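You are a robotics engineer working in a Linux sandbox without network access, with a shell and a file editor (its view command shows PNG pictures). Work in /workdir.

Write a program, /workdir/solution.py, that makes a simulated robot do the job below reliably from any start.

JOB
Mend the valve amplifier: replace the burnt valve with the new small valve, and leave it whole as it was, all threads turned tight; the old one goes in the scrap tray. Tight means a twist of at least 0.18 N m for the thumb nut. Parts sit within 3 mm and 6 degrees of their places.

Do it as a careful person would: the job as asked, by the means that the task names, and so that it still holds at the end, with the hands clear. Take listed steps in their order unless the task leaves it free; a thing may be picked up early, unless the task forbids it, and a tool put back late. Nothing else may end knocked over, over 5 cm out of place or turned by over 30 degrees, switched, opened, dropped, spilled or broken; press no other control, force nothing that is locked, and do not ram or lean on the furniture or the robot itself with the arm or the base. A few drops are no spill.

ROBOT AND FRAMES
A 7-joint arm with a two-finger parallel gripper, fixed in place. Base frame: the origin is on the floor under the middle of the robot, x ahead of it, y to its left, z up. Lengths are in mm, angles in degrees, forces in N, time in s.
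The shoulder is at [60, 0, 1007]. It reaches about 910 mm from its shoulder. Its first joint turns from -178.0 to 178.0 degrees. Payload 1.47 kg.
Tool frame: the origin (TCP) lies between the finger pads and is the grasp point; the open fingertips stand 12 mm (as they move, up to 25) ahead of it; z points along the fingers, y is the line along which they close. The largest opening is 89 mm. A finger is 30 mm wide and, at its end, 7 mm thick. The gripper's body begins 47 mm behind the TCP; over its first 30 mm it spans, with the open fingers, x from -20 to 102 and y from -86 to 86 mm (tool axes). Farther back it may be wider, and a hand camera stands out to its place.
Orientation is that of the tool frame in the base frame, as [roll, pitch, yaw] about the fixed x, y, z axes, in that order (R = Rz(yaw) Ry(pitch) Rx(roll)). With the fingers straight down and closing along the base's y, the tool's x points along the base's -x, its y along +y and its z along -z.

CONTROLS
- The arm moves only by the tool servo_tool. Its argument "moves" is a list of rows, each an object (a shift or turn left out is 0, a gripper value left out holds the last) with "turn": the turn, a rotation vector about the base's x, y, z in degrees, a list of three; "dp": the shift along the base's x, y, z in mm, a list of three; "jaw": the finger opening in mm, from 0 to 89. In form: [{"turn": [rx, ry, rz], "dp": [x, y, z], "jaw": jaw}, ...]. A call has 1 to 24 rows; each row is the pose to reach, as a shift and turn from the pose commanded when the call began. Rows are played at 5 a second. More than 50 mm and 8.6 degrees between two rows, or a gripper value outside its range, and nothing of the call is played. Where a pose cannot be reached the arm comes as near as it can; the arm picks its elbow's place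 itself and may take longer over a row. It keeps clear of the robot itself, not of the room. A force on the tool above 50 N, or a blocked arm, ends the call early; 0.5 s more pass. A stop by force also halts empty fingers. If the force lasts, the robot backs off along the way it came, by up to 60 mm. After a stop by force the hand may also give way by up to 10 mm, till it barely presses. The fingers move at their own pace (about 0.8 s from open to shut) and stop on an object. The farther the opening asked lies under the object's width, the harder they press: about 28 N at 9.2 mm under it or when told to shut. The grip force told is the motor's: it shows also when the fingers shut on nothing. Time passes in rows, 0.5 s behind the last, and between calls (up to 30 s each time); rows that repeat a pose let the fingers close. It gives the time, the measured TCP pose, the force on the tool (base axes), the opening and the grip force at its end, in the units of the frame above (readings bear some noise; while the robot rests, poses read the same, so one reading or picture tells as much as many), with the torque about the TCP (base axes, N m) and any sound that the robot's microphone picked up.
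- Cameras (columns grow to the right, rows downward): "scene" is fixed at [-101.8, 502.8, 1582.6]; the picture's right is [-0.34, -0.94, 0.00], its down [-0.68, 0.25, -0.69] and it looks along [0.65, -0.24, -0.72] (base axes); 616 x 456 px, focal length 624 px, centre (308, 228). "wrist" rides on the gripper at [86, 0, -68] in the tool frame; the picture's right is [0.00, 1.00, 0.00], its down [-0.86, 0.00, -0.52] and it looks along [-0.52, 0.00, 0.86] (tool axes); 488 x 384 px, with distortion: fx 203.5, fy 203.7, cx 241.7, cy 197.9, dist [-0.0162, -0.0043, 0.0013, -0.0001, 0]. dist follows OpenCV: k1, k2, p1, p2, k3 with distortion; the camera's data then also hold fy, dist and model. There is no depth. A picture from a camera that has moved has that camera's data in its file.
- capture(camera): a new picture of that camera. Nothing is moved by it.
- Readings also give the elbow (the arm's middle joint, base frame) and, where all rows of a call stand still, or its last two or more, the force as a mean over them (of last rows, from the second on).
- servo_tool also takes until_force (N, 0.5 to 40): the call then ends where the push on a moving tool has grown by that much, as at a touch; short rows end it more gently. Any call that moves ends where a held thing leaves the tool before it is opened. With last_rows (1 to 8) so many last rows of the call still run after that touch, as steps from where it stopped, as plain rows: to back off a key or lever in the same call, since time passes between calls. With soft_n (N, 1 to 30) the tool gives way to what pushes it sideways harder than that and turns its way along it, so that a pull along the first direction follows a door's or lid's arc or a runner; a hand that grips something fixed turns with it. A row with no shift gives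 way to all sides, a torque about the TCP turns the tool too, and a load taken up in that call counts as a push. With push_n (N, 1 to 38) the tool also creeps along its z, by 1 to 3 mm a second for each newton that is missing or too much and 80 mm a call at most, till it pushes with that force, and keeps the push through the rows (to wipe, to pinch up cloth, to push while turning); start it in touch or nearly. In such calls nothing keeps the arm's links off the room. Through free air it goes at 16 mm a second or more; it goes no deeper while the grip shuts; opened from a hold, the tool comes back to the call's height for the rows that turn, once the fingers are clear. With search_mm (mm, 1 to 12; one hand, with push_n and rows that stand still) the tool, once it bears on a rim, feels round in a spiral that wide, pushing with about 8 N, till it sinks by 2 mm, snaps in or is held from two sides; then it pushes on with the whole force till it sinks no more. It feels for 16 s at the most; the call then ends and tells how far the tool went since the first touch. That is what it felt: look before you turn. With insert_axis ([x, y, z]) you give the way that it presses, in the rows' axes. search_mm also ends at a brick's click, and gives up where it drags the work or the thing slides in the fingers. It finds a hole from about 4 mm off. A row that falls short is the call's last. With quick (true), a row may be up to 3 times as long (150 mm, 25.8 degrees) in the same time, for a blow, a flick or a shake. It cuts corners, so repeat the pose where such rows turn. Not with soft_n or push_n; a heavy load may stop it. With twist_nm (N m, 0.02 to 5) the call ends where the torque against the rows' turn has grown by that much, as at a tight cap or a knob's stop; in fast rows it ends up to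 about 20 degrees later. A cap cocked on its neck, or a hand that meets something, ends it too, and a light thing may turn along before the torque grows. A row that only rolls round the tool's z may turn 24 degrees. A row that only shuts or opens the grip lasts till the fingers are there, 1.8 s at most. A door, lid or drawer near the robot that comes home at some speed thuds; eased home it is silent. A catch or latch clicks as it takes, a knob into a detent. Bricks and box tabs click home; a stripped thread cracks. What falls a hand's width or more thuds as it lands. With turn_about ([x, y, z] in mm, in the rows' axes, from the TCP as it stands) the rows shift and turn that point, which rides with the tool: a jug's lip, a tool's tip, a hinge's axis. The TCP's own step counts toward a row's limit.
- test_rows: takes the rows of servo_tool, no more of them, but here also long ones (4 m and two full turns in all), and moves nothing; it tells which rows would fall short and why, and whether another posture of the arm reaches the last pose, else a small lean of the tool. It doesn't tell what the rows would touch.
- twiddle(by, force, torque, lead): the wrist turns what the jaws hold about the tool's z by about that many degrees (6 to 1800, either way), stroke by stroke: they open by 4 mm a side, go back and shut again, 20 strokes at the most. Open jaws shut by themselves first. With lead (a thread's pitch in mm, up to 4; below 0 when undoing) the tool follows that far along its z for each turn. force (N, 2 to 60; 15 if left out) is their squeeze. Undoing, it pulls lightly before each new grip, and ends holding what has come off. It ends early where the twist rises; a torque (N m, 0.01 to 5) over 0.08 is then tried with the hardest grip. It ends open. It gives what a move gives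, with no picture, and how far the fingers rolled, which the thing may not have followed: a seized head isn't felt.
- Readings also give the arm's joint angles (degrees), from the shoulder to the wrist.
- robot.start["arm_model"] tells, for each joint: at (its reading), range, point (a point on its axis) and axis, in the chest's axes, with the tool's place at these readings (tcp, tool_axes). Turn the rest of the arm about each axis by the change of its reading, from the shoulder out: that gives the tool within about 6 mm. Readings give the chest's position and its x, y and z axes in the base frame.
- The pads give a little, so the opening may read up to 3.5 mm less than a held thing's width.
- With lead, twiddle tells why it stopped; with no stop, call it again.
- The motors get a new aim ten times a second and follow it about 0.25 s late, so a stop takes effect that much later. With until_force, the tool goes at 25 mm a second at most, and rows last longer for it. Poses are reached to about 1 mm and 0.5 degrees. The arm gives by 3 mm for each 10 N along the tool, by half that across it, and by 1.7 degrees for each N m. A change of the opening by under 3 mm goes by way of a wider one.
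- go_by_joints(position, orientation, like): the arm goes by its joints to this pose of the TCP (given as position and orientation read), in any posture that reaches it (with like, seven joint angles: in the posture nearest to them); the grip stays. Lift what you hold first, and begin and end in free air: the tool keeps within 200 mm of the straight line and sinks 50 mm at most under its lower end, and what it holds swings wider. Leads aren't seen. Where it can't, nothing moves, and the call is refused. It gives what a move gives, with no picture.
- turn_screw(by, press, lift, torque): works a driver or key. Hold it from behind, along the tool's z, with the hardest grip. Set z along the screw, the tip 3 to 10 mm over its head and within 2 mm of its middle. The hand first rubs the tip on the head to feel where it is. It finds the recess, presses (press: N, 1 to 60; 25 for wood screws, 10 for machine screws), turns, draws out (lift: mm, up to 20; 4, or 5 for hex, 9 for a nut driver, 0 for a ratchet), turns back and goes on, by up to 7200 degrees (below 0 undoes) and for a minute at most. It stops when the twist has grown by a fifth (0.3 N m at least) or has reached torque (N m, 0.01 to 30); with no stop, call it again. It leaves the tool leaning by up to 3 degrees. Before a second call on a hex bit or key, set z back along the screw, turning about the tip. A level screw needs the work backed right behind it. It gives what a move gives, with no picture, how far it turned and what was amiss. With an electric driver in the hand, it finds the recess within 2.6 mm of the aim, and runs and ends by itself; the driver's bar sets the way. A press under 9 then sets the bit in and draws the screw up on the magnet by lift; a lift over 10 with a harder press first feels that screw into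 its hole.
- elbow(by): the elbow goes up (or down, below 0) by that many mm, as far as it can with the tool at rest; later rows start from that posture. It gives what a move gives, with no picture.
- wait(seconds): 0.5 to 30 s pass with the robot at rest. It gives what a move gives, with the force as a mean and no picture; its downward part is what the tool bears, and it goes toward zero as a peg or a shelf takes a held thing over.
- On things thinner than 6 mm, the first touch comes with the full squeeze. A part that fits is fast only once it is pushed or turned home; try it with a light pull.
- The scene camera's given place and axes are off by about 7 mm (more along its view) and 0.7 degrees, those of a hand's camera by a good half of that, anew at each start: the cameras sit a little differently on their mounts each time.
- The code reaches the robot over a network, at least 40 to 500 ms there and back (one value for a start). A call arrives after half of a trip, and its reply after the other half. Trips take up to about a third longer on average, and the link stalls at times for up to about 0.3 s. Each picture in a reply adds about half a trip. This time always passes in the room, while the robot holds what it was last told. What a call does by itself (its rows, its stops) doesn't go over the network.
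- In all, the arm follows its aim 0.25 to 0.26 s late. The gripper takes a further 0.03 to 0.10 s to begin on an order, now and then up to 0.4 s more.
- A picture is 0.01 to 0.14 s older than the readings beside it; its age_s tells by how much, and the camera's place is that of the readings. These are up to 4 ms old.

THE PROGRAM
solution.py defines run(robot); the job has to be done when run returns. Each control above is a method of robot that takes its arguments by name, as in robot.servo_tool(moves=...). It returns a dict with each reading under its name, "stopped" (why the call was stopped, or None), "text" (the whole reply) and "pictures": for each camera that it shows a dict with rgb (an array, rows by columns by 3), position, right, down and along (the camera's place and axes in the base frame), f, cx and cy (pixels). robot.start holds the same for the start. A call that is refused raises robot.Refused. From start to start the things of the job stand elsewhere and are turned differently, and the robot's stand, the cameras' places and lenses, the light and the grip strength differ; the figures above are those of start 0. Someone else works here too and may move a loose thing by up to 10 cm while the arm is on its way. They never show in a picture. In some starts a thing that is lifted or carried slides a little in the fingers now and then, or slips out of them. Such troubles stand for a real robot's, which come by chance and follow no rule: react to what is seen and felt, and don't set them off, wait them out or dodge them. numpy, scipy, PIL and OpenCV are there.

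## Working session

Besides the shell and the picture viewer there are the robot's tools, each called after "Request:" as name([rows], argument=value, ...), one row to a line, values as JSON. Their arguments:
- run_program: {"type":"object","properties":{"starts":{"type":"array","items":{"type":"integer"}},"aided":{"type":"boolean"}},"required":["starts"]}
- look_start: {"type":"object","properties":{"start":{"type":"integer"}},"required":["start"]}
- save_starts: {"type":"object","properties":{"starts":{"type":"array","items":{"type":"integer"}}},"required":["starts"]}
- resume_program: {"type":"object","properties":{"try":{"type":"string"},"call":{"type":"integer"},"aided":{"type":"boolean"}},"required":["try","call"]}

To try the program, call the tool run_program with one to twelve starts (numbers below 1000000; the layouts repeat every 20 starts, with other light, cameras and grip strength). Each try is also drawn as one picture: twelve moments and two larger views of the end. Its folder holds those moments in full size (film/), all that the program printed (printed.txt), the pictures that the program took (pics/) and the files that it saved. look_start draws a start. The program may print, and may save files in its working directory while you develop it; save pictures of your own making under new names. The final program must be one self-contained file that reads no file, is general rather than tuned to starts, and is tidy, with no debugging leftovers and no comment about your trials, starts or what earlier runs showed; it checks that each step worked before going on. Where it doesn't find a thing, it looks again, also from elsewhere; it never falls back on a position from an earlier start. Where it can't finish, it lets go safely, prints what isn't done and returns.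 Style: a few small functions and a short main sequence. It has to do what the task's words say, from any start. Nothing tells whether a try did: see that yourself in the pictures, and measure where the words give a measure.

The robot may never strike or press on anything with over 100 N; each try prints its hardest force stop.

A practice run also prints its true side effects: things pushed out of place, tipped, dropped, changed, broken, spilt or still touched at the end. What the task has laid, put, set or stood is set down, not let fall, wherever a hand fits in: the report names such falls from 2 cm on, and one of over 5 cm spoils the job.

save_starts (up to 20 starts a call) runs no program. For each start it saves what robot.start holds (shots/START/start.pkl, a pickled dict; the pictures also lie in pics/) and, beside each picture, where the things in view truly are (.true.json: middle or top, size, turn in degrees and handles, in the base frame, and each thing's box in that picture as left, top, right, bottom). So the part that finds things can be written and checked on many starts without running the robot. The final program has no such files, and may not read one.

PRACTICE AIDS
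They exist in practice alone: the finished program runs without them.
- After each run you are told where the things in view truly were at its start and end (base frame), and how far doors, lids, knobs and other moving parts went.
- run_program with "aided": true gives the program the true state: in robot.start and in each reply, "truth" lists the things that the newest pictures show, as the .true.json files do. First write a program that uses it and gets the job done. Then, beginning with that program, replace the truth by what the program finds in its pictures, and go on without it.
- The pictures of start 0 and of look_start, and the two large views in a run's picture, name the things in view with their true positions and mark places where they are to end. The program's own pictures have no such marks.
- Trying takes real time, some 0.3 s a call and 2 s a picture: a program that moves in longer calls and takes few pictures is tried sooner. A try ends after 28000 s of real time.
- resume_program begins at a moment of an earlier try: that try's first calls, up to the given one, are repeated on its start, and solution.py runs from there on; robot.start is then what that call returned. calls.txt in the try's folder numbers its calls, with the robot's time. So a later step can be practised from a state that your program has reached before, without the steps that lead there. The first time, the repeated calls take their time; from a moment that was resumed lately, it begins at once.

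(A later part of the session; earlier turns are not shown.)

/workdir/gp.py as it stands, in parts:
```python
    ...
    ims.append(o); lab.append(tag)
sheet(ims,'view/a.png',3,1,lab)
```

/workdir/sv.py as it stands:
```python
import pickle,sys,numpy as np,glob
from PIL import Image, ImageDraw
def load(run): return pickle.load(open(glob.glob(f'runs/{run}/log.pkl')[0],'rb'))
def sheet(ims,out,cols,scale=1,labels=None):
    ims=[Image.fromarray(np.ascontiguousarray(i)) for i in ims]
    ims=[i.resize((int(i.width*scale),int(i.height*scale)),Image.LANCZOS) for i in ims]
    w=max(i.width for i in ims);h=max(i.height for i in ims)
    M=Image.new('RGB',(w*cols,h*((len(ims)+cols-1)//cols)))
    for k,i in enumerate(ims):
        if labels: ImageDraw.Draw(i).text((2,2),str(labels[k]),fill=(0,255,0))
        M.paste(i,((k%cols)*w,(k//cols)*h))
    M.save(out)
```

```bash
mkdir -p /workdir/src; cd /workdir/src; cat > a_geo.py <<'E'
"""Replace the burnt valve of the valve amplifier with the new small valve.

Lengths are in mm and angles in degrees. A place is (x, y, yaw) in the base frame.
A box is (x0, x1, y0, y1, z0, z1) in the frame of the thing that it belongs to.
"""
import itertools
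import math

import cv2
import numpy as np
from scipy import ndimage
from scipy.optimize import least_squares
from scipy.spatial.transform import Rotation

TABLE, DECK, CAGE_TOP = 750.0, 800.0, 876.0
SHOULDER = np.array([60.0, 0.0])

# The amplifier: x along its front, y toward its back, z as in the base frame.
CHASSIS = (-110, 110, -70, 70, TABLE, DECK)
CAPS = [(-91, -65, 32, 58, DECK, 840), (-23, 3, 32, 58, DECK, 840)]
TRANSFORMER = (14, 92, 22, 66, DECK, 856)
TALL_VALVES = (-11, 51, -39, -17, DECK, 870)
CAGE = (-90, 90, -53, -3, DECK, CAGE_TOP)
STUDS = [(-76, -28), (76, -28)]
SOCKET = (-40, -28)
CAGE_MIDDLE = (0, -28)
LABEL = (40.0, 30.0)


class Trouble(Exception):
    """A step could not be done."""


# ---------------------------------------------------------------- geometry

def wrap(angle):
    return (angle + 180) % 360 - 180


def unit(heading):
    return np.array([math.cos(math.radians(heading)), math.sin(math.radians(heading))])


def heading_of(vector):
    return math.degrees(math.atan2(vector[1], vector[0]))


def azimuth(point):
    return heading_of(np.asarray(point)[:2] - SHOULDER)


def radius(point):
    return float(np.linalg.norm(np.asarray(point)[:2] - SHOULDER))


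def polar(heading, distance):
    return SHOULDER + distance * unit(heading)


def at(xy, z):
    return np.array([xy[0], xy[1], z], float)


def turn(vector):
    return Rotation.from_rotvec(vector, degrees=True).as_matrix()


def turn_between(start, end):
    return Rotation.from_matrix(end @ start.T).as_rotvec(degrees=True)


def pointing(heading, lean=0.0):
    """Tool axes with the fingers down and the camera toward heading; they lean that way."""
    return turn([0, 0, heading]) @ np.diag([1.0, -1.0, -1.0]) @ turn([0, lean, 0])


def placed(place, points):
    """Points (2 or 3 columns) of a thing's own frame, in the base frame."""
    points = np.array(points, float)
    c, s = unit(place[2])
    points[..., :2] = points[..., :2] @ np.array([[c, s], [-s, c]]) + np.asarray(place[:2])
    return points


def local(place, points):
    """Points of the base frame in a thing's own frame."""
    points = np.array(points, float)
    c, s = unit(place[2])
    points[..., :2] = (points[..., :2] - np.asarray(place[:2])) @ np.array([[c, -s], [s, c]])
    return points


def grid(xs, ys, z):
    x, y = np.meshgrid(xs, ys)
    return np.stack([x, y, np.full(x.shape, float(z))], -1)


def hidden(eye, points, boxes, margin=0.0):
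    """Which points lie in or behind one of the boxes, as seen from eye."""
    rays = points - eye
    rays = np.where(np.abs(rays) < 1e-6, 1e-6, rays)
    result = np.zeros(points.shape[:-1], bool)
    for box in boxes:
        a = (np.array(box[0::2]) - margin - eye) / rays
        b = (np.array(box[1::2]) + margin - eye) / rays
        enter, leave = np.minimum(a, b).max(-1), np.maximum(a, b).min(-1)
        result |= (enter < leave) & (enter < 1) & (leave > 0)
    return result


def rectangle(length, width, z, step, middle=(0, 0)):
    """Points along a level rectangle, clear of its corners, and their outward normals."""
    points, normals = [], []
    for normal in np.array([(1, 0), (0, 1), (-1, 0), (0, -1)]):
        out, side = (length, width) if normal[0] else (width, length)
        for s in np.linspace(3 - side / 2, side / 2 - 3, int(side / step)):
            points.append(at(middle + normal * out / 2 + s * normal[::-1], z))
            normals.append(at(normal, 0))
    return np.array(points), np.array(normals)


def fingertip(opening):
    """How far the fingertips stand ahead of the TCP."""
    return float(np.interp(opening, [0, 20, 35, 50, 60, 89], [24.4, 25.3, 24.5, 23.1, 21.2, 12.3]))


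def finger_boxes(opening):
    tip, y = fingertip(opening), opening / 2
    one = [(-15, 15, y, y + 7, tip - 43, tip), (-8, 8, y, y + 15, tip - 43, tip - 7),
           (-15, 15, y - 5, y + 22, tip - 70, tip - 43), (-8, 8, y, min(y + 48, 86), -100, tip - 62)]
    return one + [(x0, x1, -y1, -y0, z0, z1) for x0, x1, y0, y1, z0, z1 in one]


HAND = [(-25, 25, -52, 52, -100, -49), (-38, 38, -52, 52, -190, -100), (-46, 46, -46, 46, -300, -190)]
FITTINGS = [(-57, -30, -28, 28, -125, -84), (74, 112, -16, 16, -104, -66), (38, 80, -8, 8, -130, -88)]

E
cat > b_view.py <<'E'

# ---------------------------------------------------------------- pictures

class View:
    """A picture, with its camera and the hand that carried it."""

    def __init__(self, picture, tool=None, blind=(), mount=np.zeros(6)):
        self.rgb = np.asarray(picture['rgb'], np.float32)
        self.grey = self.rgb.mean(2)
        self.focal = np.array([picture['f'], picture.get('fy', picture['f'])])
        self.centre = np.array([picture['cx'], picture['cy']])
        self.dist = np.array(picture.get('dist', np.zeros(5)), float)
        axes = np.array([picture['right'], picture['down'], picture['along']], float).T
        self.given = np.array(picture['position'], float), axes
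        self.tool, self.blind = tool, blind
        self.correct(mount)

    def correct(self, mount):
        """Apply the camera's shift and turn on its mount, both in its own axes."""
        position, axes = self.given
        self.eye, self.axes = position + axes @ mount[:3], axes @ turn(mount[3:])

    def project(self, points):
        p = (points - self.eye) @ self.axes
        depth = np.maximum(p[..., 2], 1e-3)
        x, y = np.clip(p[..., 0] / depth, -2, 2), np.clip(p[..., 1] / depth, -2, 2)
        k1, k2, p1, p2, k3 = self.dist
        r = x * x + y * y
        gain = 1 + r * (k1 + r * (k2 + r * k3))
        u = x * gain + 2 * p1 * x * y + p2 * (r + 2 * x * x)
        v = y * gain + p1 * (r + 2 * y * y) + 2 * p2 * x * y
        return np.stack([u, v], -1) * self.focal + self.centre

    def shows(self, points, border=4):
        """Which points lie in the picture and not behind the hand."""
        pixels = self.project(points)
        inside = ((pixels > border) & (pixels < np.array(self.grey.shape[::-1]) - border - 1)).all(-1)
        inside &= (points - self.eye) @ self.axes[:, 2] > 10
        if self.tool is not None:
            origin, axes = self.tool
            inside &= ~hidden((self.eye - origin) @ axes, (points - origin) @ axes, self.blind, 2)
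        return inside

    def sample(self, image, points):
        return read_pixels(image, self.project(points))


def read_pixels(image, pixels):
    flat = pixels.reshape(-1, 2)[:, ::-1].T
    if image.ndim == 3:
        return np.stack([read_pixels(image[..., c], pixels) for c in range(3)], -1)
    return ndimage.map_coordinates(image, flat, order=1, mode='nearest').reshape(pixels.shape[:-1])


def find_edges(view, points, normals, reach):
    """Near each model point, the strongest step from bright inside to dark outside."""
    pixels = view.project(points)
    along = view.project(points + np.cross([0, 0, 1], normals)) - pixels
    along /= np.linalg.norm(along, axis=1, keepdims=True)
    across = along[:, ::-1] * [1, -1]
    across *= np.sign(np.sum(across * (view.project(points + normals) - pixels), 1, keepdims=True))
    steps = np.arange(-reach - 2, reach + 2.01, 0.25)
    line = pixels[:, None] + steps[:, None] * across[:, None]
    profile = sum(read_pixels(view.grey, line + k * along[:, None]) for k in (-1, 0, 1)) / 3
    fall = -ndimage.gaussian_filter1d(profile, 3, axis=1, order=1, mode='nearest')
    best = fall[:, 8:-8].argmax(1) + 8
    rows = np.arange(len(best))
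    inner, outer = profile[rows, best - 8], profile[rows, best + 8]
    clear = (inner > 1.3 * outer + 8) & (best > 8) & (best < len(steps) - 9)
    return pixels + steps[best][:, None] * across, across, clear


def fit_outline(sights, place, mount=None):
    """Fit a place, and if given the camera's mount, to outlines: (view, points, normals) each.

    Returns the place, the mount and the share of the outline that matches the pictures.
    """
    state = np.concatenate([place, [0.0], [] if mount is None else mount])

    def misfit(x, edges):
        parts = [x[3:4] / 0.5] + ([] if mount is None else [x[4:7] / 5, x[7:] / 0.5])
        for view, points, pixels, across in edges:
            if mount is not None:
                view.correct(x[4:])
            parts.append((np.sum((view.project(placed(x, points)) - pixels) * across, 1) + x[3]) / 0.5)
        return np.concatenate(parts)

    total, errors = sum(len(points) for _, points, _ in sights), np.zeros(0)
    for reach in (9, 5, 3, 2):
        edges = []
        for view, points, normals in sights:
            pixels, across, clear = find_edges(view, placed(state, points), placed((0, 0, state[2]), normals), reach)
            edges.append((view, points[clear], pixels[clear], across[clear]))
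        count = sum(len(edge[1]) for edge in edges)
        if count < 12:
            return np.array(place), mount, 0.0
        state = least_squares(misfit, state, loss='cauchy', f_scale=reach / 2, args=(edges,)).x
        errors = misfit(state, edges)[-count:]
    return state[:3], state[4:], np.sum(np.abs(errors) < 2) / total

E
cat > c_amp.py <<'E'

# ---------------------------------------------------------------- finding the amplifier

def amp_boxes(caged):
    """What stands on the chassis."""
    posts = [(x - r, x + r, y - r, y + r, DECK, 892) for x, y in STUDS for r in [13 if caged else 3]]
    inner = [CAGE] if caged else [TALL_VALVES, (-54, -26, -42, -14, DECK, 865)]
    return CAPS + [TRANSFORMER] + posts + inner


def greenness(view):
    red, green, blue = np.moveaxis(cv2.GaussianBlur(view.rgb, (0, 0), 1) + 8, 2, 0)
    tint = np.log(green / red)
    tint = np.clip((tint - np.median(tint[green > 30])) / 0.12, 0, 1)
    return tint * np.clip(green / np.median(green) - 1.2, 0, 1) * (blue < 1.2 * green)


def spot_amp(view, near, span, caged):
    """The rough place of the amplifier within span of near, and how well it matches."""
    steps = np.arange(-span - 150, span + 150.1, 4)
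    plane = grid(near[0] + steps, near[1] + steps, DECK)
    green = (view.sample(greenness(view), plane) * view.shows(plane)).astype(np.float32)
    density = cv2.GaussianBlur(green, (0, 0), 12)[37:-37, 37:-37]
    middle = plane[37:-37, 37:-37][np.unravel_index(density.argmax(), density.shape)]
    patch = grid(np.arange(-148, 149, 4), np.arange(-148, 149, 4), DECK)
    best = (-1.0, None)
    for yaw in range(-180, 180, 4):
        points, eye = local((0, 0, yaw), patch), local((*middle[:2], yaw), view.eye)
        model = (np.abs(points[..., :2]) < (110, 70)).all(-1) & ~hidden(eye, points, amp_boxes(caged))
        _, score, _, (col, row) = cv2.minMaxLoc(cv2.matchTemplate(green, model.astype(np.float32), cv2.TM_CCOEFF_NORMED))
        if score > best[0]:
            best = (score, np.array([*plane[row + 37, col + 37, :2], yaw]))
    return best[1], best[0]


def amp_outline(view, place, caged, label=False):
    """The edges of the chassis that this view shows against the mat."""
    points, normals = rectangle(220, 140, DECK, 4)
    eye = local(place, view.eye)
    beyond = np.sum((eye - points) * normals, 1)
    keep = ((beyond < 2) | (beyond > 70)) & ~hidden(eye, points, amp_boxes(caged), 3)
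    points, normals = points[keep], normals[keep]
    if label:
        more = rectangle(*LABEL, CAGE_TOP, 3, CAGE_MIDDLE)
        points, normals = np.vstack([points, more[0]]), np.vstack([normals, more[1]])
    keep = view.shows(placed(place, points), 12)
    return view, points[keep], normals[keep]

E
cd ..; cat > dev.py <<'E'
import glob,pickle,time
for f in sorted(glob.glob('/workdir/src/[a-y]_*.py')): exec(compile(open(f).read(),f,'exec'))
from sv import sheet
def mk(l,opening=89):
    R=Rotation.from_euler('xyz',l[4],degrees=True).as_matrix()
    return View(l[1],(np.array(l[3]),R),finger_boxes(opening)+HAND[:1])
def surveys():
    for d in sorted(glob.glob('runs/01[78]*'),key=lambda d:int(d.split('start')[1])):
        L=pickle.load(open(d+'/log.pkl','rb')); T={}
        for l in L:
            for t in l[2]:
                T[t['name']]=t
                if t['name']=='thumb nut': T.setdefault('nuts',set()).add(tuple(t['centre'][:2]))
        yield int(d.split('start')[1]),{l[0]:mk(l) for l in L},T
E
cat > t1.py <<'E'
from dev import *
for s,V,T in surveys():
    A=T['valve amplifier']; tp=np.array([*A['centre'][:2],A['yaw']]); t=time.time()
    p,sc=spot_amp(V['over'],V['over'].eye,400,True); t1=time.time()-t
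    p1,_,q1=fit_outline([amp_outline(V['over'],p,True,True)],p)
    vs=[V[k] for k in ('over','high','hover-80','hover0','hover80')]
    p2,m,q=fit_outline([amp_outline(v,p1,True,True) for v in vs],p1,np.zeros(6))
    singles=np.array([fit_outline([amp_outline(v,p2,True)],p2)[0] for v in vs])
    sp=np.array([placed(x,STUDS) for x in singles])-placed(p2,STUDS)
    print(s,(p-tp).round(0),round(sc,2),round(q1,2),(p2-tp).round(1),round(q,2),m.round(2),np.linalg.norm(sp,axis=2).max(1).round(1),round(t1,1),round(time.time()-t,1))
E
python3 t1.py
```

```text
0 [ 281. -427. -106.] 1.0 0.17 [ 423.4 -360.9  -77.9] 0.0 [0. 0. 0. 0. 0. 0.] [0. 0. 0. 0. 0.] 0.5 0.6
1 [341. 413. 160.] 1.0 0.0 [340.7 412.8 160. ] 0.0 [0. 0. 0. 0. 0. 0.] [0. 0. 0. 0. 0.] 0.5 0.5
2 [306. 389. 180.] 1.0 0.0 [306.5 388.9 180. ] 0.0 [0. 0. 0. 0. 0. 0.] [0. 0. 0. 0. 0.] 0.5 0.5
3 [-2. -2.  1.] 0.54 0.97 [ 1.  -0.2 -0.3] 0.98 [-1.19 -2.85 -3.58 -0.1   0.11  0.29] [0.5 0.2 0.6 0.3 0.4] 0.5 0.6
4 [ 60. 308. 161.] 0.37 0.18 [ 54.8 307.5 164.8] 0.14 [-0.11 -0.93 -2.91  0.05 -0.26 -0.04] [1.3 0.  0.  0.  0. ] 0.5 0.6
5 [ 321.  418. -143.] 1.0 0.0 [ 321.1  417.8 -143. ] 0.0 [0. 0. 0. 0. 0. 0.] [0. 0. 0. 0. 0.] 0.4 0.5
6 [165. 322. -28.] 1.0 0.0 [164.6 283.3   4.6] 0.07 [ 1.65 -1.88 11.45 -0.14  2.06 -0.23] [0. 0. 0. 0. 0.] 0.4 0.7
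7 [318. 270. 198.] 0.72 0.0 [318.2 269.5 198. ] 0.0 [0. 0. 0. 0. 0. 0.] [0. 0. 0. 0. 0.] 0.4 0.5
8 [-2.  3. -1.] 0.65 0.94 [-0.7 -0.2  0.4] 0.97 [ 1.98  0.8  -0.7  -0.16 -0.16 -0.55] [1.1 0.8 0.9 0.5 0.6] 0.5 0.6
9 [311. 371. 139.] 0.9 0.0 [311.2 370.8 139. ] 0.0 [0. 0. 0. 0. 0. 0.] [0. 0. 0. 0. 0.] 0.4 0.5
10 [-166.  273.  -53.] 1.0 0.0 [-173.   240.7  -80.9] 0.06 [-0.34 -1.75  1.41  0.08  2.99  0.09] [0. 0. 0. 0. 0.] 0.4 0.6
11 [  82. -263. -125.] 1.0 0.3 [  80.3 -230.6 -131.6] 0.0 [0. 0. 0. 0. 0. 0.] [10.8  0.   0.   0.   0. ] 0.4 0.7
12 [210. 313.  40.] 1.0 0.0 [210.4 313.2  40. ] 0.0 [0. 0. 0. 0. 0. 0.] [0. 0. 0. 0. 0.] 0.5 0.5
13 [ 287. -464.  -89.] 1.0 0.0 [ 286.8 -464.3  -89. ] 0.0 [0. 0. 0. 0. 0. 0.] [0. 0. 0. 0. 0.] 0.4 0.5
14 [-401.  234.  -50.] 1.0 0.0 [-401.   234.5  -50. ] 0.0 [0. 0. 0. 0. 0. 0.] [0. 0. 0. 0. 0.] 0.4 0.5
15 [  86. -386. -144.] 1.0 0.0 [  86.1 -385.9 -144. ] 0.0 [0. 0. 0. 0. 0. 0.] [0. 0. 0. 0. 0.] 0.4 0.7
16 [296. 406. 175.] 0.99 0.0 [295.6 405.5 175. ] 0.0 [0. 0. 0. 0. 0. 0.] [0. 0. 0. 0. 0.] 0.4 0.5
17 [-315.  396.   43.] 1.0 0.0 [-314.7  395.7   43. ] 0.0 [0. 0. 0. 0. 0. 0.] [0. 0. 0. 0. 0.] 0.5 0.5
18 [-346.  374.  -91.] 1.0 0.0 [-346.4  374.2  -91. ] 0.0 [0. 0. 0. 0. 0. 0.] [0. 0. 0. 0. 0.] 0.5 0.7
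19 [ -40. -222.  125.] 1.0 0.31 [ -30.  -235.8  137.8] 0.16 [ 4.94  1.35 21.2   1.28  0.26 -2.71] [0.  0.  2.1 0.  0. ] 0.4 0.7
24 [-3.  4.  0.] 0.62 0.95 [-0.3  0.5 -0. ] 1.0 [-1.23  1.38 -5.99 -0.24  0.59 -0.79] [0.2 0.6 0.3 0.5 0.6] 0.4 0.6
26 [-324. -322.    4.] 0.94 0.0 [-324.4 -322.2    4. ] 0.0 [0. 0. 0. 0. 0. 0.] [0. 0. 0. 0. 0.] 0.4 0.5
```

```bash
cd /workdir; python3 - <<'E'
s=open('src/c_amp.py').read()
s=s.replace("""        model = (np.abs(points[..., :2]) < (110, 70)).all(-1) & ~hidden(eye, points, amp_boxes(caged))
        _, score, _, (col, row) = cv2.minMaxLoc(cv2.matchTemplate(green, model.astype(np.float32), cv2.TM_CCOEFF_NORMED))
""","""        around = (np.abs(points[..., :2]) < (125, 85)).all(-1)
        deck = (np.abs(points[..., :2]) < (110, 70)).all(-1) & ~hidden(eye, points, amp_boxes(caged))
        model = np.where(deck, 1.0, -0.7 * around).astype(np.float32) / deck.sum()
        _, score, _, (col, row) = cv2.minMaxLoc(cv2.matchTemplate(green, model, cv2.TM_CCORR))
""")
open('src/c_amp.py','w').write(s)
E
python3 t1.py
```

```text
Traceback (most recent call last):
  File "/workdir/t1.py", line 4, in <module>
    p,sc=spot_amp(V['over'],V['over'].eye,400,True); t1=time.time()-t
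         ~~~~~~~~^^^^^^^^^^^^^^^^^^^^^^^^^^^^^^^^^^
  File "/workdir/src/c_amp.py", line 32, in spot_amp
    _, score, _, (col, row) = cv2.minMaxLoc(cv2.matchTemplate(green, model, cv2.TM_CCORR))
                                            ~~~~~~~~~~~~~~~~~^^^^^^^^^^^^^^^^^^^^^^^^^^^^
cv2.error: OpenCV(4.12.0) /io/opencv/modules/imgproc/src/templmatch.cpp:1168: error: (-215:Assertion failed) (depth == CV_8U || depth == CV_32F) && type == _templ.type() && _img.dims() <= 2 in function 'matchTemplate'
```

```bash
cd /workdir; sed -i 's|model = np.where(deck, 1.0, -0.7 \* around).astype(np.float32) / deck.sum()|model = (np.where(deck, 1.0, -0.7 * around) / deck.sum()).astype(np.float32)|' src/c_amp.py; python3 t1.py
```

```text
0 [-3.  1. -2.] 0.21 0.96 [ 0.4 -0.5 -0.3] 0.98 [ 1.08 -2.87 -0.65 -0.07  0.   -0.08] [0.6 0.2 0.3 0.6 0.5] 0.4 0.6
1 [-3.  5.  0.] 0.41 1.0 [-1.3  0.4  0.3] 0.99 [ 0.57  0.34 -2.88  0.12  0.31 -0.28] [1.  0.7 0.5 0.5 0.7] 0.5 0.6
2 [ 34. 369. 188.] 0.18 0.29 [ 51.3 367.4 180.2] 0.31 [2.32 5.01 0.12 0.31 0.26 0.11] [ 4.6  0.  17.4  0.   0. ] 0.4 0.6
3 [ -98.   58. -183.] 0.33 0.0 [ -86.3   47.1 -179.6] 0.03 [14.32 -7.05  0.04 -0.07 -0.07  0.  ] [0. 0. 0. 0. 0.] 0.4 0.9
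4 [280. 196. 149.] 0.18 0.0 [279.8 195.5 149. ] 0.0 [0. 0. 0. 0. 0. 0.] [0. 0. 0. 0. 0.] 0.4 0.4
5 [341.  90.  69.] 0.23 0.55 [330.3 124.3  81.8] 0.0 [0. 0. 0. 0. 0. 0.] [0.  0.  0.  0.  9.4] 0.4 0.6
6 [ 53.  98. 268.] 0.3 0.24 [ 67.  116.8 269.7] 0.06 [-1.13  2.04 -3.    0.04 -0.2  -0.09] [ 4.3  7.6 10.7  6.1  6.6] 0.4 0.8
7 [130. 242. -18.] 0.24 0.51 [177.7 225.2 -20.3] 0.43 [  0.98  -5.96 -33.17   0.07   0.04   0.11] [0.4 0.  0.5 0.  7. ] 0.4 0.7
8 [-2.  3. -1.] 0.35 0.94 [-0.7 -0.2  0.4] 0.97 [ 1.98  0.8  -0.7  -0.16 -0.16 -0.55] [1.1 0.8 0.9 0.5 0.6] 0.4 0.6
9 [-1. -1. -1.] 0.26 1.0 [-0.2 -0.  -0.1] 0.99 [ 0.84 -1.02  0.98 -0.23  0.1  -0.14] [0.1 0.4 0.4 0.3 0.5] 0.4 0.6
10 [-30. 109. 271.] 0.28 0.0 [-47.3 127.8 268.6] 0.04 [-0.18  3.47  5.61 -0.1   0.05  0.03] [ 0.   0.  20.3  0.   0. ] 0.4 0.8
11 [2. 5. 3.] 0.52 1.0 [1.  0.2 0.7] 0.98 [ 1.32  4.39 -3.57 -0.13  0.2  -0.27] [0.9 0.6 0.6 0.4 0.5] 0.4 0.6
12 [-110.   97.  168.] 0.22 0.08 [-107.8  107.5  155.6] 0.06 [-4.98 -5.89  3.16 -1.72  0.01  0.05] [0.  0.  0.7 0.  0. ] 0.4 0.7
13 [223.  56. 163.] 0.26 0.0 [221.3  54.3 166. ] 0.04 [ 2.8  -2.14  1.24 -0.07 -0.14 -0.11] [0. 0. 0. 0. 0.] 0.4 0.7
14 [-25. 282. 130.] 0.29 0.25 [-190.6  444.6  126.3] 0.0 [0. 0. 0. 0. 0. 0.] [71.6  0.   0.   0.   0. ] 0.4 0.7
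15 [194. 214. 124.] 0.21 0.23 [ 607.7 -514.6  164.4] 0.0 [0. 0. 0. 0. 0. 0.] [0. 0. 0. 0. 0.] 0.4 0.5
16 [248. 230. 183.] 0.25 0.16 [245.2 239.1 190.1] 0.15 [-3.79 -8.37 -0.36  0.23 -0.24 -0.08] [0. 0. 0. 0. 0.] 0.5 0.7
17 [ 297. -196.   91.] 0.21 0.22 [ 304.5 -178.9   93. ] 0.26 [ 1.4   0.    0.68  0.07 -0.04 -0.97] [1.4 0.  0.  0.  2. ] 0.5 0.6
18 [302. 318. 165.] 0.19 0.14 [311.2 332.3 165.1] 0.19 [-4.95 -3.62  0.21  0.61 -0.11  0.05] [20.9  0.  21.7  0.   0. ] 0.4 0.6
19 [ -88.   74. -179.] 0.44 0.31 [ -90.7   72.5 -179.9] 0.31 [ 5.29 -2.93 -9.77 -0.98 -0.9  -0.09] [0.8 0.  0.  0.  0.3] 0.4 0.7
24 [-3.  4.  0.] 0.37 0.95 [-0.3  0.5 -0. ] 1.0 [-1.23  1.38 -5.99 -0.24  0.59 -0.79] [0.2 0.6 0.3 0.5 0.6] 0.4 0.6
26 [ 52. 102. 272.] 0.3 0.19 [634.6 672.9 259. ] 0.0 [0. 0. 0. 0. 0. 0.] [0. 0. 0. 0. 0.] 0.4 0.5/workdir/src/b_view.py:59: RuntimeWarning: invalid value encountered in divide
  along /= np.linalg.norm(along, axis=1, keepdims=True)
```

```bash
cd /workdir; cat > t2.py <<'E'
from dev import *
ims=[]
for s,V,T in surveys():
    if s in (2,3,5,10,12,16):
        v=V['over']; ims+=[v.rgb.astype(np.uint8)[:260],np.repeat((greenness(v)*255).astype(np.uint8)[:260,:,None],3,2)]
sheet(ims,'view/a.png',4,0.9)
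E
python3 t2.py
```

```text
(no output)
```

View /workdir/view/a.png

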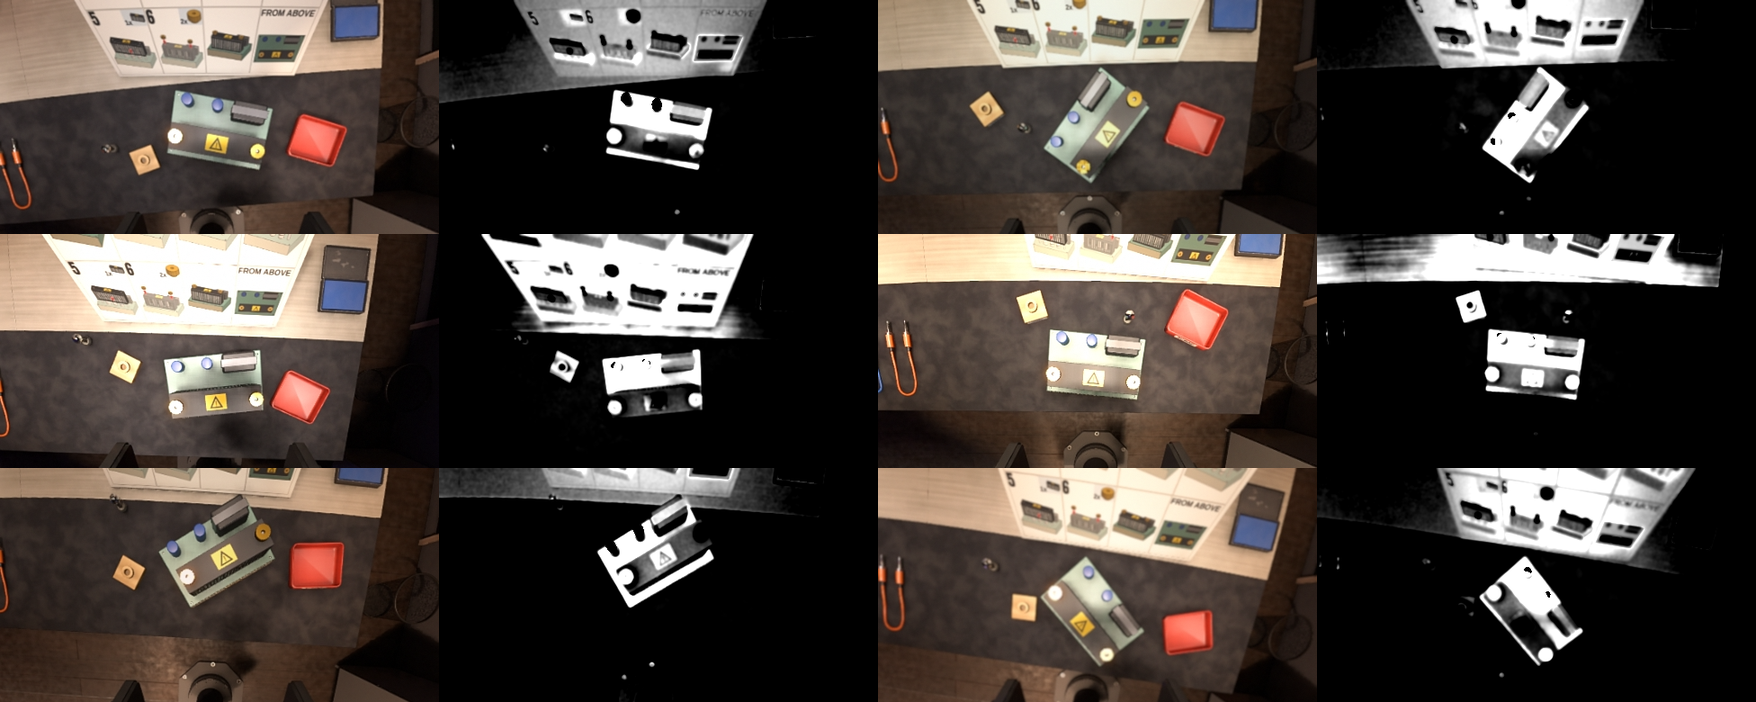

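```bash
cd /workdir; cat > src/c_amp.py <<'E'

# ---------------------------------------------------------------- finding the amplifier

def amp_boxes(caged):
    """What stands on the chassis."""
    posts = [(x - r, x + r, y - r, y + r, DECK, 892) for x, y in STUDS for r in [13 if caged else 3]]
    inner = [CAGE] if caged else [TALL_VALVES, (-54, -26, -42, -14, DECK, 865)]
    return CAPS + [TRANSFORMER] + posts + inner


def bright_rectangles(view, image, size, z, near, span, count=10):
    """The places within span of near where a level rectangle is most clearly outlined in image."""
    half = int(math.hypot(*size) / 2 + 12) // 3
    steps = 3.0 * np.arange(-half - span // 3, half + span // 3 + 1)
    plane = grid(near[0] + steps, near[1] + steps, z)
    flat = (view.sample(image, plane) * view.shows(plane)).astype(np.float32)
    patch = grid(*[3.0 * np.arange(-half, half + 1)] * 2, z)
    yaws, scores = np.arange(0, 180, 3), []
    for yaw in yaws:
        out = (np.abs(local((0, 0, yaw), patch)[..., :2]) - np.array(size) / 2).max(-1)
        inner, outer = (out > -8) & (out < -1), (out > 1) & (out < 8)
        model = inner / inner.sum() - outer / outer.sum()
        scores.append(cv2.matchTemplate(flat, model.astype(np.float32), cv2.TM_CCORR))
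    scores, places = np.array(scores), []
    for _ in range(count):
        k, row, col = np.unravel_index(scores.argmax(), scores.shape)
        places.append(np.array([*plane[row + half, col + half, :2], yaws[k]]))
        scores[np.arange(k - 3, k + 4) % len(yaws), max(row - 4, 0):row + 5, max(col - 4, 0):col + 5] = -1
    return places


def amp_outline(view, place, caged, label=False):
    """The edges of the chassis, and of the cage's label, that this view shows."""
    points, normals = rectangle(220, 140, DECK, 4)
    eye = local(place, view.eye)
    beyond = np.sum((eye - points) * normals, 1)
    keep = ((beyond < 2) | (beyond > 70)) & ~hidden(eye, points, amp_boxes(caged), 3)
    points, normals = points[keep], normals[keep]
    if label:
        more = rectangle(*LABEL, CAGE_TOP, 3, CAGE_MIDDLE)
        points, normals = np.vstack([points, more[0]]), np.vstack([normals, more[1]])
    keep = view.shows(placed(place, points), 12)
    return view, points[keep], normals[keep]


def fit_amp(view, place, caged, label=False):
    """The amplifier's place near a guess, and the share of its outline that was confirmed."""
    quality = 0.0
    for _ in range(2):
        sight = amp_outline(view, place, caged, label)
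        if len(sight[1]) < 45 or np.sum(sight[2][:, 0] != 0) < 8 or np.sum(sight[2][:, 1] != 0) < 8:
            return place, 0.0
        place, _, quality = fit_outline([sight], place)
        if quality < 0.4:
            break
    return place, quality


def search_amp(view, near, span, caged, yaw=None):
    """Look for the amplifier; without a rough yaw, the cage's label tells front from back."""
    bright = np.clip(view.grey / np.percentile(view.grey, 45) - 1.3, 0, 1)
    guesses = [place + (0, 0, flip) for place in bright_rectangles(view, bright, (220, 140), DECK, near, span)
               for flip in (0, -180)]
    fits = [fit_amp(view, place, caged, yaw is None) for place in guesses
            if yaw is None or abs(wrap(place[2] - yaw)) < 80]
    return max(fits, key=lambda fit: fit[1], default=(None, 0.0))

E
python3 - <<'E'
s=open('/workdir/src/b_view.py').read()
s=s.replace("along /= np.linalg.norm(along, axis=1, keepdims=True)","along /= np.linalg.norm(along, axis=1, keepdims=True) + 1e-9")
open('/workdir/src/b_view.py','w').write(s)
E
cat > t1.py <<'E'
from dev import *
for s,V,T in surveys():
    A=T['valve amplifier']; tp=np.array([*A['centre'][:2],A['yaw']]); t=time.time()
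    def d(p): e=p-tp; e[2]=wrap(e[2]); return e
    p1,q1=search_amp(V['over'],V['over'].eye,400,True); t1=time.time()-t
    vs=[V[k] for k in ('over','high','hover-80','hover0','hover80')]
    p2,m,q=fit_outline([amp_outline(v,p1,True,True) for v in vs],p1,np.zeros(6))
    singles=np.array([fit_amp(v,p2,True)[0] for v in vs])
    sp=np.array([placed(x,STUDS) for x in singles])-placed(p2,STUDS)
    nuts=np.array(list(T['nuts'])); e=[nuts[np.linalg.norm(nuts-x,axis=1).argmin()]-x for x in placed(p2,STUDS)]
    print(s,d(p1).round(0),round(q1,2),np.round(e,1).ravel(),round(q,2),m.round(1),np.linalg.norm(sp,axis=2).max(1).round(1),round(t1,1))
E
python3 t1.py
```

```text
0 [-2. -1. -0.] 0.96 [-1.6 -0.1 -0.7  0.7] 0.98 [ 1.1 -2.9 -0.7 -0.1  0.  -0.1] [0.6 0.1 0.2 0.6 0.4] 0.8
1 [-4.  2.  0.] 0.99 [ 1.4 -0.7  1.2 -0.4] 0.99 [ 0.6  0.4 -2.9  0.1  0.3 -0.3] [0.8 0.7 0.5 0.5 0.7] 0.7
2 [5. 1. 0.] 1.0 [ 0.3 -0.1 -0.8 -0.1] 1.0 [-3.4  1.6  2.6 -0.2  0.1 -0.4] [0.3 0.5 0.4 0.2 0.7] 0.8
3 [-1. -2.  0.] 0.97 [-0.8 -0.1 -0.8  0.1] 0.98 [-1.2 -2.9 -3.6 -0.1  0.1  0.3] [0.5 0.2 0.  0.3 0.4] 0.8
4 [ 2. -0.  1.] 1.0 [ 0.9 -0.4  1.4 -1. ] 0.99 [-2.  -2.5 -5.2 -0.6 -0.1  0. ] [0.4 0.1 0.3 0.5 0.6] 0.9
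5 [-0.  8. -0.] 0.94 [-1.  -0.3 -0.7 -0.8] 0.97 [ 3.8  3.1  1.3 -0.3  0.3 -0.1] [0.4 0.3 0.5 0.  0.5] 0.6
6 [-0. -3.  0.] 1.0 [-0.6  0.4 -0.8  0.6] 0.98 [-1.6  0.2  1.9 -0.1 -0.1  0.1] [0.2 0.4 0.3 0.2 0.5] 0.7
7 [-1. -0.  0.] 0.98 [-0.5 -0.1  0.7  1.1] 0.95 [ 5.  -1.8  1.8 -0.1 -0.6  0.2] [0.  0.4 0.5 0.  0.7] 0.8
8 [-1.  2.  0.] 0.94 [ 0.5  0.7 -0.2  0.5] 0.97 [ 2.   0.8 -0.7 -0.2 -0.2 -0.6] [1.  0.8 0.8 0.5 0.6] 0.6
9 [-1.  2. -0.] 1.0 [ 0.7 -0.2 -0.3 -0.6] 0.99 [ 0.8 -1.   1.  -0.2  0.1 -0.1] [0.1 0.4 0.5 0.3 0.5] 0.7
10 [1. 2. 0.] 0.8 [-0.2  0.4  0.3  0.8] 0.97 [ 0.3  1.1 -9.6 -0.5  0.2  0.4] [0.5 0.5 0.1 0.6 1.2] 0.7
11 [0. 6. 0.] 1.0 [-0.2  0.2 -1.2  0. ] 0.98 [ 1.3  4.4 -3.6 -0.1  0.2 -0.3] [0.9 0.7 0.6 0.4 0.5] 0.7
12 [ 1.  1. -1.] 1.0 [-0.1  0.2 -0.7 -0.5] 0.97 [ 3.  -0.8 -5.4 -0.6 -0.1 -0.3] [0.3 0.6 0.4 0.  0.3] 0.6
13 [-4.  2.  0.] 1.0 [-0.  -0.7  1.2 -0.4] 0.97 [ 0.9 -3.9 -5.3 -0.4  0.3 -0.1] [0.4 0.3 0.3 0.1 0.5] 0.6
14 [ 2.  1. -0.] 1.0 [-1.  -1.4 -0.9  1.1] 0.99 [ 0.3 -1.7 -7.3 -0.8 -0.4  0.8] [0.7 0.5 0.2 0.4 0.7] 0.5
15 [ 0. -3. -0.] 1.0 [-0.2 -0.5 -0.1 -1.2] 0.99 [-1.9  0.2 -6.   0.2  0.  -0.4] [0.5 0.1 0.5 0.6 0.5] 0.7
16 [-4.  3.  0.] 0.81 [-0.3 -1.1 -0.5 -0.4] 0.99 [  1.4   0.3 -10.1  -0.2   0.6   0.1] [0.6 0.5 0.  0.6 0.6] 0.7
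17 [-1. -2.  0.] 1.0 [0.7 0.8 0.5 0.3] 0.99 [ 0.5 -0.3 -1.5 -0.  -0.3 -0.2] [0.4 0.6 0.6 0.5 0.5] 0.8
18 [ 5. -2.  0.] 1.0 [ 0.2 -0.1 -0.5  0.2] 1.0 [-2.   5.3 -1.5 -0.1  0.1 -0.3] [0.5 0.3 0.3 0.  0.5] 0.8
19 [1. 5. 0.] 1.0 [ 0.5  0.4  0.5 -0.3] 1.0 [ 0.4  4.4 -5.2 -0.2  0.2 -0.1] [0.3 0.1 0.5 0.1 0.7] 0.7
24 [-1.  4. -1.] 0.95 [ 0.5 -0.1 -0.9 -0.5] 1.0 [-1.2  1.4 -6.  -0.2  0.6 -0.8] [0.2 0.6 0.3 0.5 0.6] 0.9
26 [-1.  1.  0.] 1.0 [0.7 0.3 0.6 0.2] 0.97 [ 2.9 -4.2  0.8 -0.3 -0.3  0.1] [0.2 0.6 0.4 0.4 0.2] 0.7
```

```bash
cd /workdir; cat > t3.py <<'E'
from dev import *
D=[]
for s,V,T in surveys():
    A=T['valve amplifier']; tp=np.array([*A['centre'][:2],A['yaw']])
    vs=[V[k] for k in ('over','high','hover-80','hover0','hover80')]
    p1,q=fit_amp(vs[0],tp,True,True)
    p2,m,q=fit_outline([amp_outline(v,p1,True,True) for v in vs],p1,np.zeros(6))
    E=[]
    for v in vs:
        _,P,N=amp_outline(v,p2,True,True)
        px,ac,ok=find_edges(v,placed(p2,P),placed((0,0,p2[2]),N),2)
        E.append((v,P[ok],N[ok],px[ok],ac[ok]))
    f0=vs[0].focal.copy()
    def res(x,free):
        x=x*free+x0*(1-free); out=[(x[4:7])/5,x[7:10]/0.5,x[3:4],x[10:]/np.array([.03,5,5,5,5,5,5,5])]
        for v,P,N,px,ac in E:
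            v.correct(x[4:10]); v.focal=f0*(1+x[10]); lab=P[:,2]>850
            Q=P+N*np.where(lab[:,None],[x[13]/2,x[14]/2,0],[x[11]/2,x[12]/2,0])+lab[:,None]*[x[16],x[17],x[15]]
            out.append((np.sum((v.project(placed(x,Q))-px)*ac,1)+x[3])/.5)
        return np.concatenate(out)
    x0=np.r_[p2,0,m,np.zeros(8)]
    o=[]
    for free in (np.r_[np.ones(10),np.zeros(8)],np.r_[np.ones(11),np.zeros(7)],np.ones(18)):
        r=least_squares(res,x0,args=(free,),loss='cauchy'); o.append((r.x,np.std(r.fun[15:])/2))
    print(s,f0,[round(a[1],3) for a in o],o[1][0][[3,6,10]].round(3),o[2][0][[3,6,10,11,12,13,14,15,16,17]].round(2)); D.append(o[2][0])
print(np.mean(D,0).round(3),np.std(D,0).round(3))
E
python3 t3.py
```

```text
0 [203.5 203.7] [np.float64(0.314), np.float64(0.263), np.float64(0.153)] [ 0.333  2.748 -0.02 ] [ 0.19  0.92 -0.   -0.85 -1.39  0.03 -0.07  1.63 -0.17 -0.27]
1 [203.5 203.7] [np.float64(0.295), np.float64(0.248), np.float64(0.15)] [ 0.36   0.238 -0.018] [ 0.33 -0.76 -0.01 -1.68 -1.91 -0.2  -0.29  1.3   0.14 -0.13]
2 [203.5 203.7] [np.float64(0.329), np.float64(0.3), np.float64(0.199)] [ 0.504  5.551 -0.018] [ 0.14  3.14  0.01 -1.15 -1.33  0.27  0.33  1.54  0.05  0.02]
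3 [203.5 203.7] [np.float64(0.325), np.float64(0.29), np.float64(0.154)] [ 0.44  -1.283 -0.013] [ 0.18 -1.32  0.01 -2.83 -2.86  0.09  0.23  0.36 -0.14 -0.18]
4 [203.5 203.7] [np.float64(0.334), np.float64(0.293), np.float64(0.168)] [ 0.332 -1.72  -0.02 ] [ 0.27 -2.97 -0.   -1.83 -2.05 -0.1  -0.1   0.8   0.14 -0.21]
5 [203.5 203.7] [np.float64(0.275), np.float64(0.226), np.float64(0.147)] [ 0.331  3.977 -0.016] [ 0.31  3.1  -0.01 -1.32 -1.77 -0.23 -0.25  1.23  0.07 -0.35]
6 [203.5 203.7] [np.float64(0.3), np.float64(0.224), np.float64(0.133)] [ 0.579  5.268 -0.021] [ 0.38  3.32 -0.01  0.11 -0.9   0.39  0.31  0.74 -0.12 -0.54]
7 [203.5 203.7] [np.float64(0.375), np.float64(0.329), np.float64(0.177)] [ 0.411  4.916 -0.02 ] [ 0.25  4.22 -0.   -2.39 -2.45 -0.19 -0.24  1.08 -0.18 -0.18]
8 [203.5 203.7] [np.float64(0.352), np.float64(0.351), np.float64(0.209)] [ 0.35  -0.441 -0.001] [ 0.63  0.96 -0.   -2.96 -2.57 -0.71 -0.56  1.03 -0.06 -0.09]
9 [203.5 203.7] [np.float64(0.32), np.float64(0.272), np.float64(0.159)] [ 0.358  3.827 -0.018] [ 0.22  2.77  0.   -2.42 -2.2  -0.1  -0.11  1.03  0.11 -0.01]
10 [203.5 203.7] [np.float64(0.316), np.float64(0.272), np.float64(0.177)] [ 0.309 -6.051 -0.019] [ 0.37 -5.59 -0.01 -2.96 -2.92 -0.6  -0.66  0.37 -0.09 -0.38]
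11 [203.5 203.7] [np.float64(0.288), np.float64(0.275), np.float64(0.167)] [ 0.451 -2.082 -0.008] [ 0.43 -2.38  0.   -1.91 -2.04 -0.18 -0.12  1.22 -0.12 -0.08]
12 [203.5 203.7] [np.float64(0.299), np.float64(0.278), np.float64(0.181)] [ 0.283 -3.574 -0.012] [ 0.2  -3.28  0.   -2.21 -2.24 -0.23 -0.23  1.22 -0.06 -0.01]
13 [203.5 203.7] [np.float64(0.326), np.float64(0.308), np.float64(0.166)] [ 0.352 -3.282 -0.013] [ 0.39 -2.41  0.   -2.85 -2.77 -0.53 -0.45  0.97  0.17 -0.04]
14 [203.5 203.7] [np.float64(0.285), np.float64(0.265), np.float64(0.127)] [ 0.377 -5.315 -0.012] [ 0.18 -5.18  0.   -1.92 -1.95  0.11  0.16  0.98 -0.05 -0.13]
15 [203.5 203.7] [np.float64(0.295), np.float64(0.264), np.float64(0.158)] [ 0.336 -3.077 -0.017] [ 0.11 -3.78  0.   -2.21 -2.31 -0.01  0.    0.57  0.02 -0.22]
16 [203.5 203.7] [np.float64(0.244), np.float64(0.215), np.float64(0.144)] [ 0.549 -7.427 -0.015] [ 0.48 -8.3   0.   -2.49 -2.11 -0.37 -0.26  1.08  0.01 -0.06]
17 [203.5 203.7] [np.float64(0.283), np.float64(0.245), np.float64(0.145)] [ 0.386  1.113 -0.016] [ 0.21 -0.08  0.   -1.92 -2.06 -0.05  0.02  0.98 -0.01 -0.15]
18 [203.5 203.7] [np.float64(0.314), np.float64(0.273), np.float64(0.164)] [ 0.478  1.208 -0.017] [ 0.27  0.38  0.   -2.41 -2.13 -0.06  0.02  0.79  0.08 -0.31]
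19 [203.5 203.7] [np.float64(0.255), np.float64(0.215), np.float64(0.14)] [ 0.436 -2.789 -0.013] [ 0.37 -2.96 -0.   -1.59 -1.82 -0.08 -0.09  0.62  0.01 -0.17]
24 [203.5 203.7] [np.float64(0.312), np.float64(0.237), np.float64(0.155)] [ 0.329 -1.841 -0.025] [ 0.26 -4.21 -0.01 -0.08 -1.08  0.03 -0.05  1.51  0.03 -0.4 ]
26 [203.5 203.7] [np.float64(0.363), np.float64(0.309), np.float64(0.148)] [ 0.338  4.403 -0.022] [ 0.11  1.58 -0.   -0.47 -1.22  0.39  0.35  1.21 -0.06 -0.46]
[ 4.43005e+02  2.73557e+02 -5.49930e+01  2.86000e-01  3.00000e-01
  7.55000e-01 -1.03700e+00 -8.30000e-02  9.90000e-02 -7.30000e-02
 -1.00000e-03 -1.83300e+00 -2.00400e+00 -1.07000e-01 -9.40000e-02
  1.01100e+00 -1.10000e-02 -1.98000e-01] [1.04498e+02 2.77242e+02 3.82990e+01 1.27000e-01 1.88600e+00 2.40300e+00
 3.28700e+00 2.23000e-01 2.20000e-01 2.70000e-01 5.00000e-03 8.73000e-01
 5.43000e-01 2.76000e-01 2.65000e-01 3.39000e-01 1.01000e-01 1.51000e-01]
```

```bash
cd /workdir; sed -i 's/rectangle(220, 140, DECK, 4)/rectangle(*DECK_SIZE, DECK, 4)/; s/bright, (220, 140), DECK/bright, DECK_SIZE, DECK/; s/rectangle(\*LABEL, CAGE_TOP, 3/rectangle(*LABEL, CAGE_TOP + 1, 3/' src/c_amp.py; sed -i 's/^LABEL = (40.0, 30.0)/DECK_SIZE, LABEL = (218.0, 138.0), (40.0, 30.0)/' src/a_geo.py
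python3 t1.py | awk '{print}' | cut -c1-150 | head -8
cat >> dev.py <<'E'
def calibrated():
    for s,V,T in surveys():
        A=T['valve amplifier']; tp=np.array([*A['centre'][:2],A['yaw']])
        vs=[V[k] for k in ('over','high','hover-80','hover0','hover80')]
        p1,q=fit_amp(vs[0],tp,True,True)
        p2,m,q=fit_outline([amp_outline(v,p1,True,True) for v in vs],p1,np.zeros(6))
        for v in V.values(): v.correct(m)
        yield s,V,T,p2
def crop(v,P,half=32,scale=4,gain=1.0):
    uv=v.project(np.array(P,float)); c=cv2.getRectSubPix(v.rgb,(2*half,2*half),tuple(map(float,uv.round())))
    return cv2.resize(np.clip(255*(c*gain/255)**0.7,0,255).astype(np.uint8),None,fx=scale,fy=scale,interpolation=cv2.INTER_CUBIC)
E
cat > t4.py <<'E'
from dev import *
ims=[];lab=[]
for s,V,T,p in calibrated():
    for k in ('over','left20','valve0','valve-70'):
        ims.append(crop(V[k],T['small valve']['centre'],32,2.5)); lab.append(f'{s} {k}')
sheet(ims,'view/a.png',12,1,lab)
E
python3 t4.py
```

```text
0 [-2. -1. -0.] 0.96 [-1.5 -0.1 -0.8  0.5] 0.99 [ 0.6 -1.7  1.9  0.2  0.1 -0.2] [0.  0.2 0.1 0.  0.7] 0.9
1 [-3.  2.  0.] 0.99 [ 1.3 -0.7  1.2 -0.4] 1.0 [ 0.2  0.5 -1.3  0.1  0.4 -0.2] [0.3 0.1 0.3 0.  0.3] 0.8
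2 [ 5.  1. -0.] 1.0 [-0.1 -0.3 -0.3  0.3] 1.0 [-3.1  2.4  4.7 -0.   0.  -0.1] [0.3 0.4 0.4 0.  0.1] 0.8
3 [-1. -2. -0.] 0.96 [-0.7  0.1 -0.6  0.1] 0.99 [-1.5 -1.9 -1.3  0.1  0.2  0.1] [0.2 0.1 0.  0.2 0.5] 0.7
4 [ 1. -0.  1.] 1.0 [ 0.9 -0.5  1.3 -1.1] 0.99 [-2.3 -1.9 -3.2 -0.5  0.  -0. ] [0.2 0.3 0.3 0.  0.5] 0.9
5 [ 0.  9. -1.] 0.93 [-0.3 -4.9 -0.1 -5.7] 0.78 [ 0.4  1.2  2.1 -0.2  0.2 -0.1] [0.3 0.9 5.8 0.  5.9] 0.7
6 [-0. -3.  0.] 1.0 [-0.6  0.2 -0.9  0.5] 0.99 [-1.9  0.8  3.7  0.  -0.  -0.1] [0.3 0.4 0.  0.  0.7] 0.8
7 [-1. -0.  0.] 0.99 [-0.   0.4  0.3  0.4] 0.97 [ 3.7 -1.2  3.9  0.1 -0.3 -0.3] [0.  0.2 0.2 0.  0.6] 0.8
```

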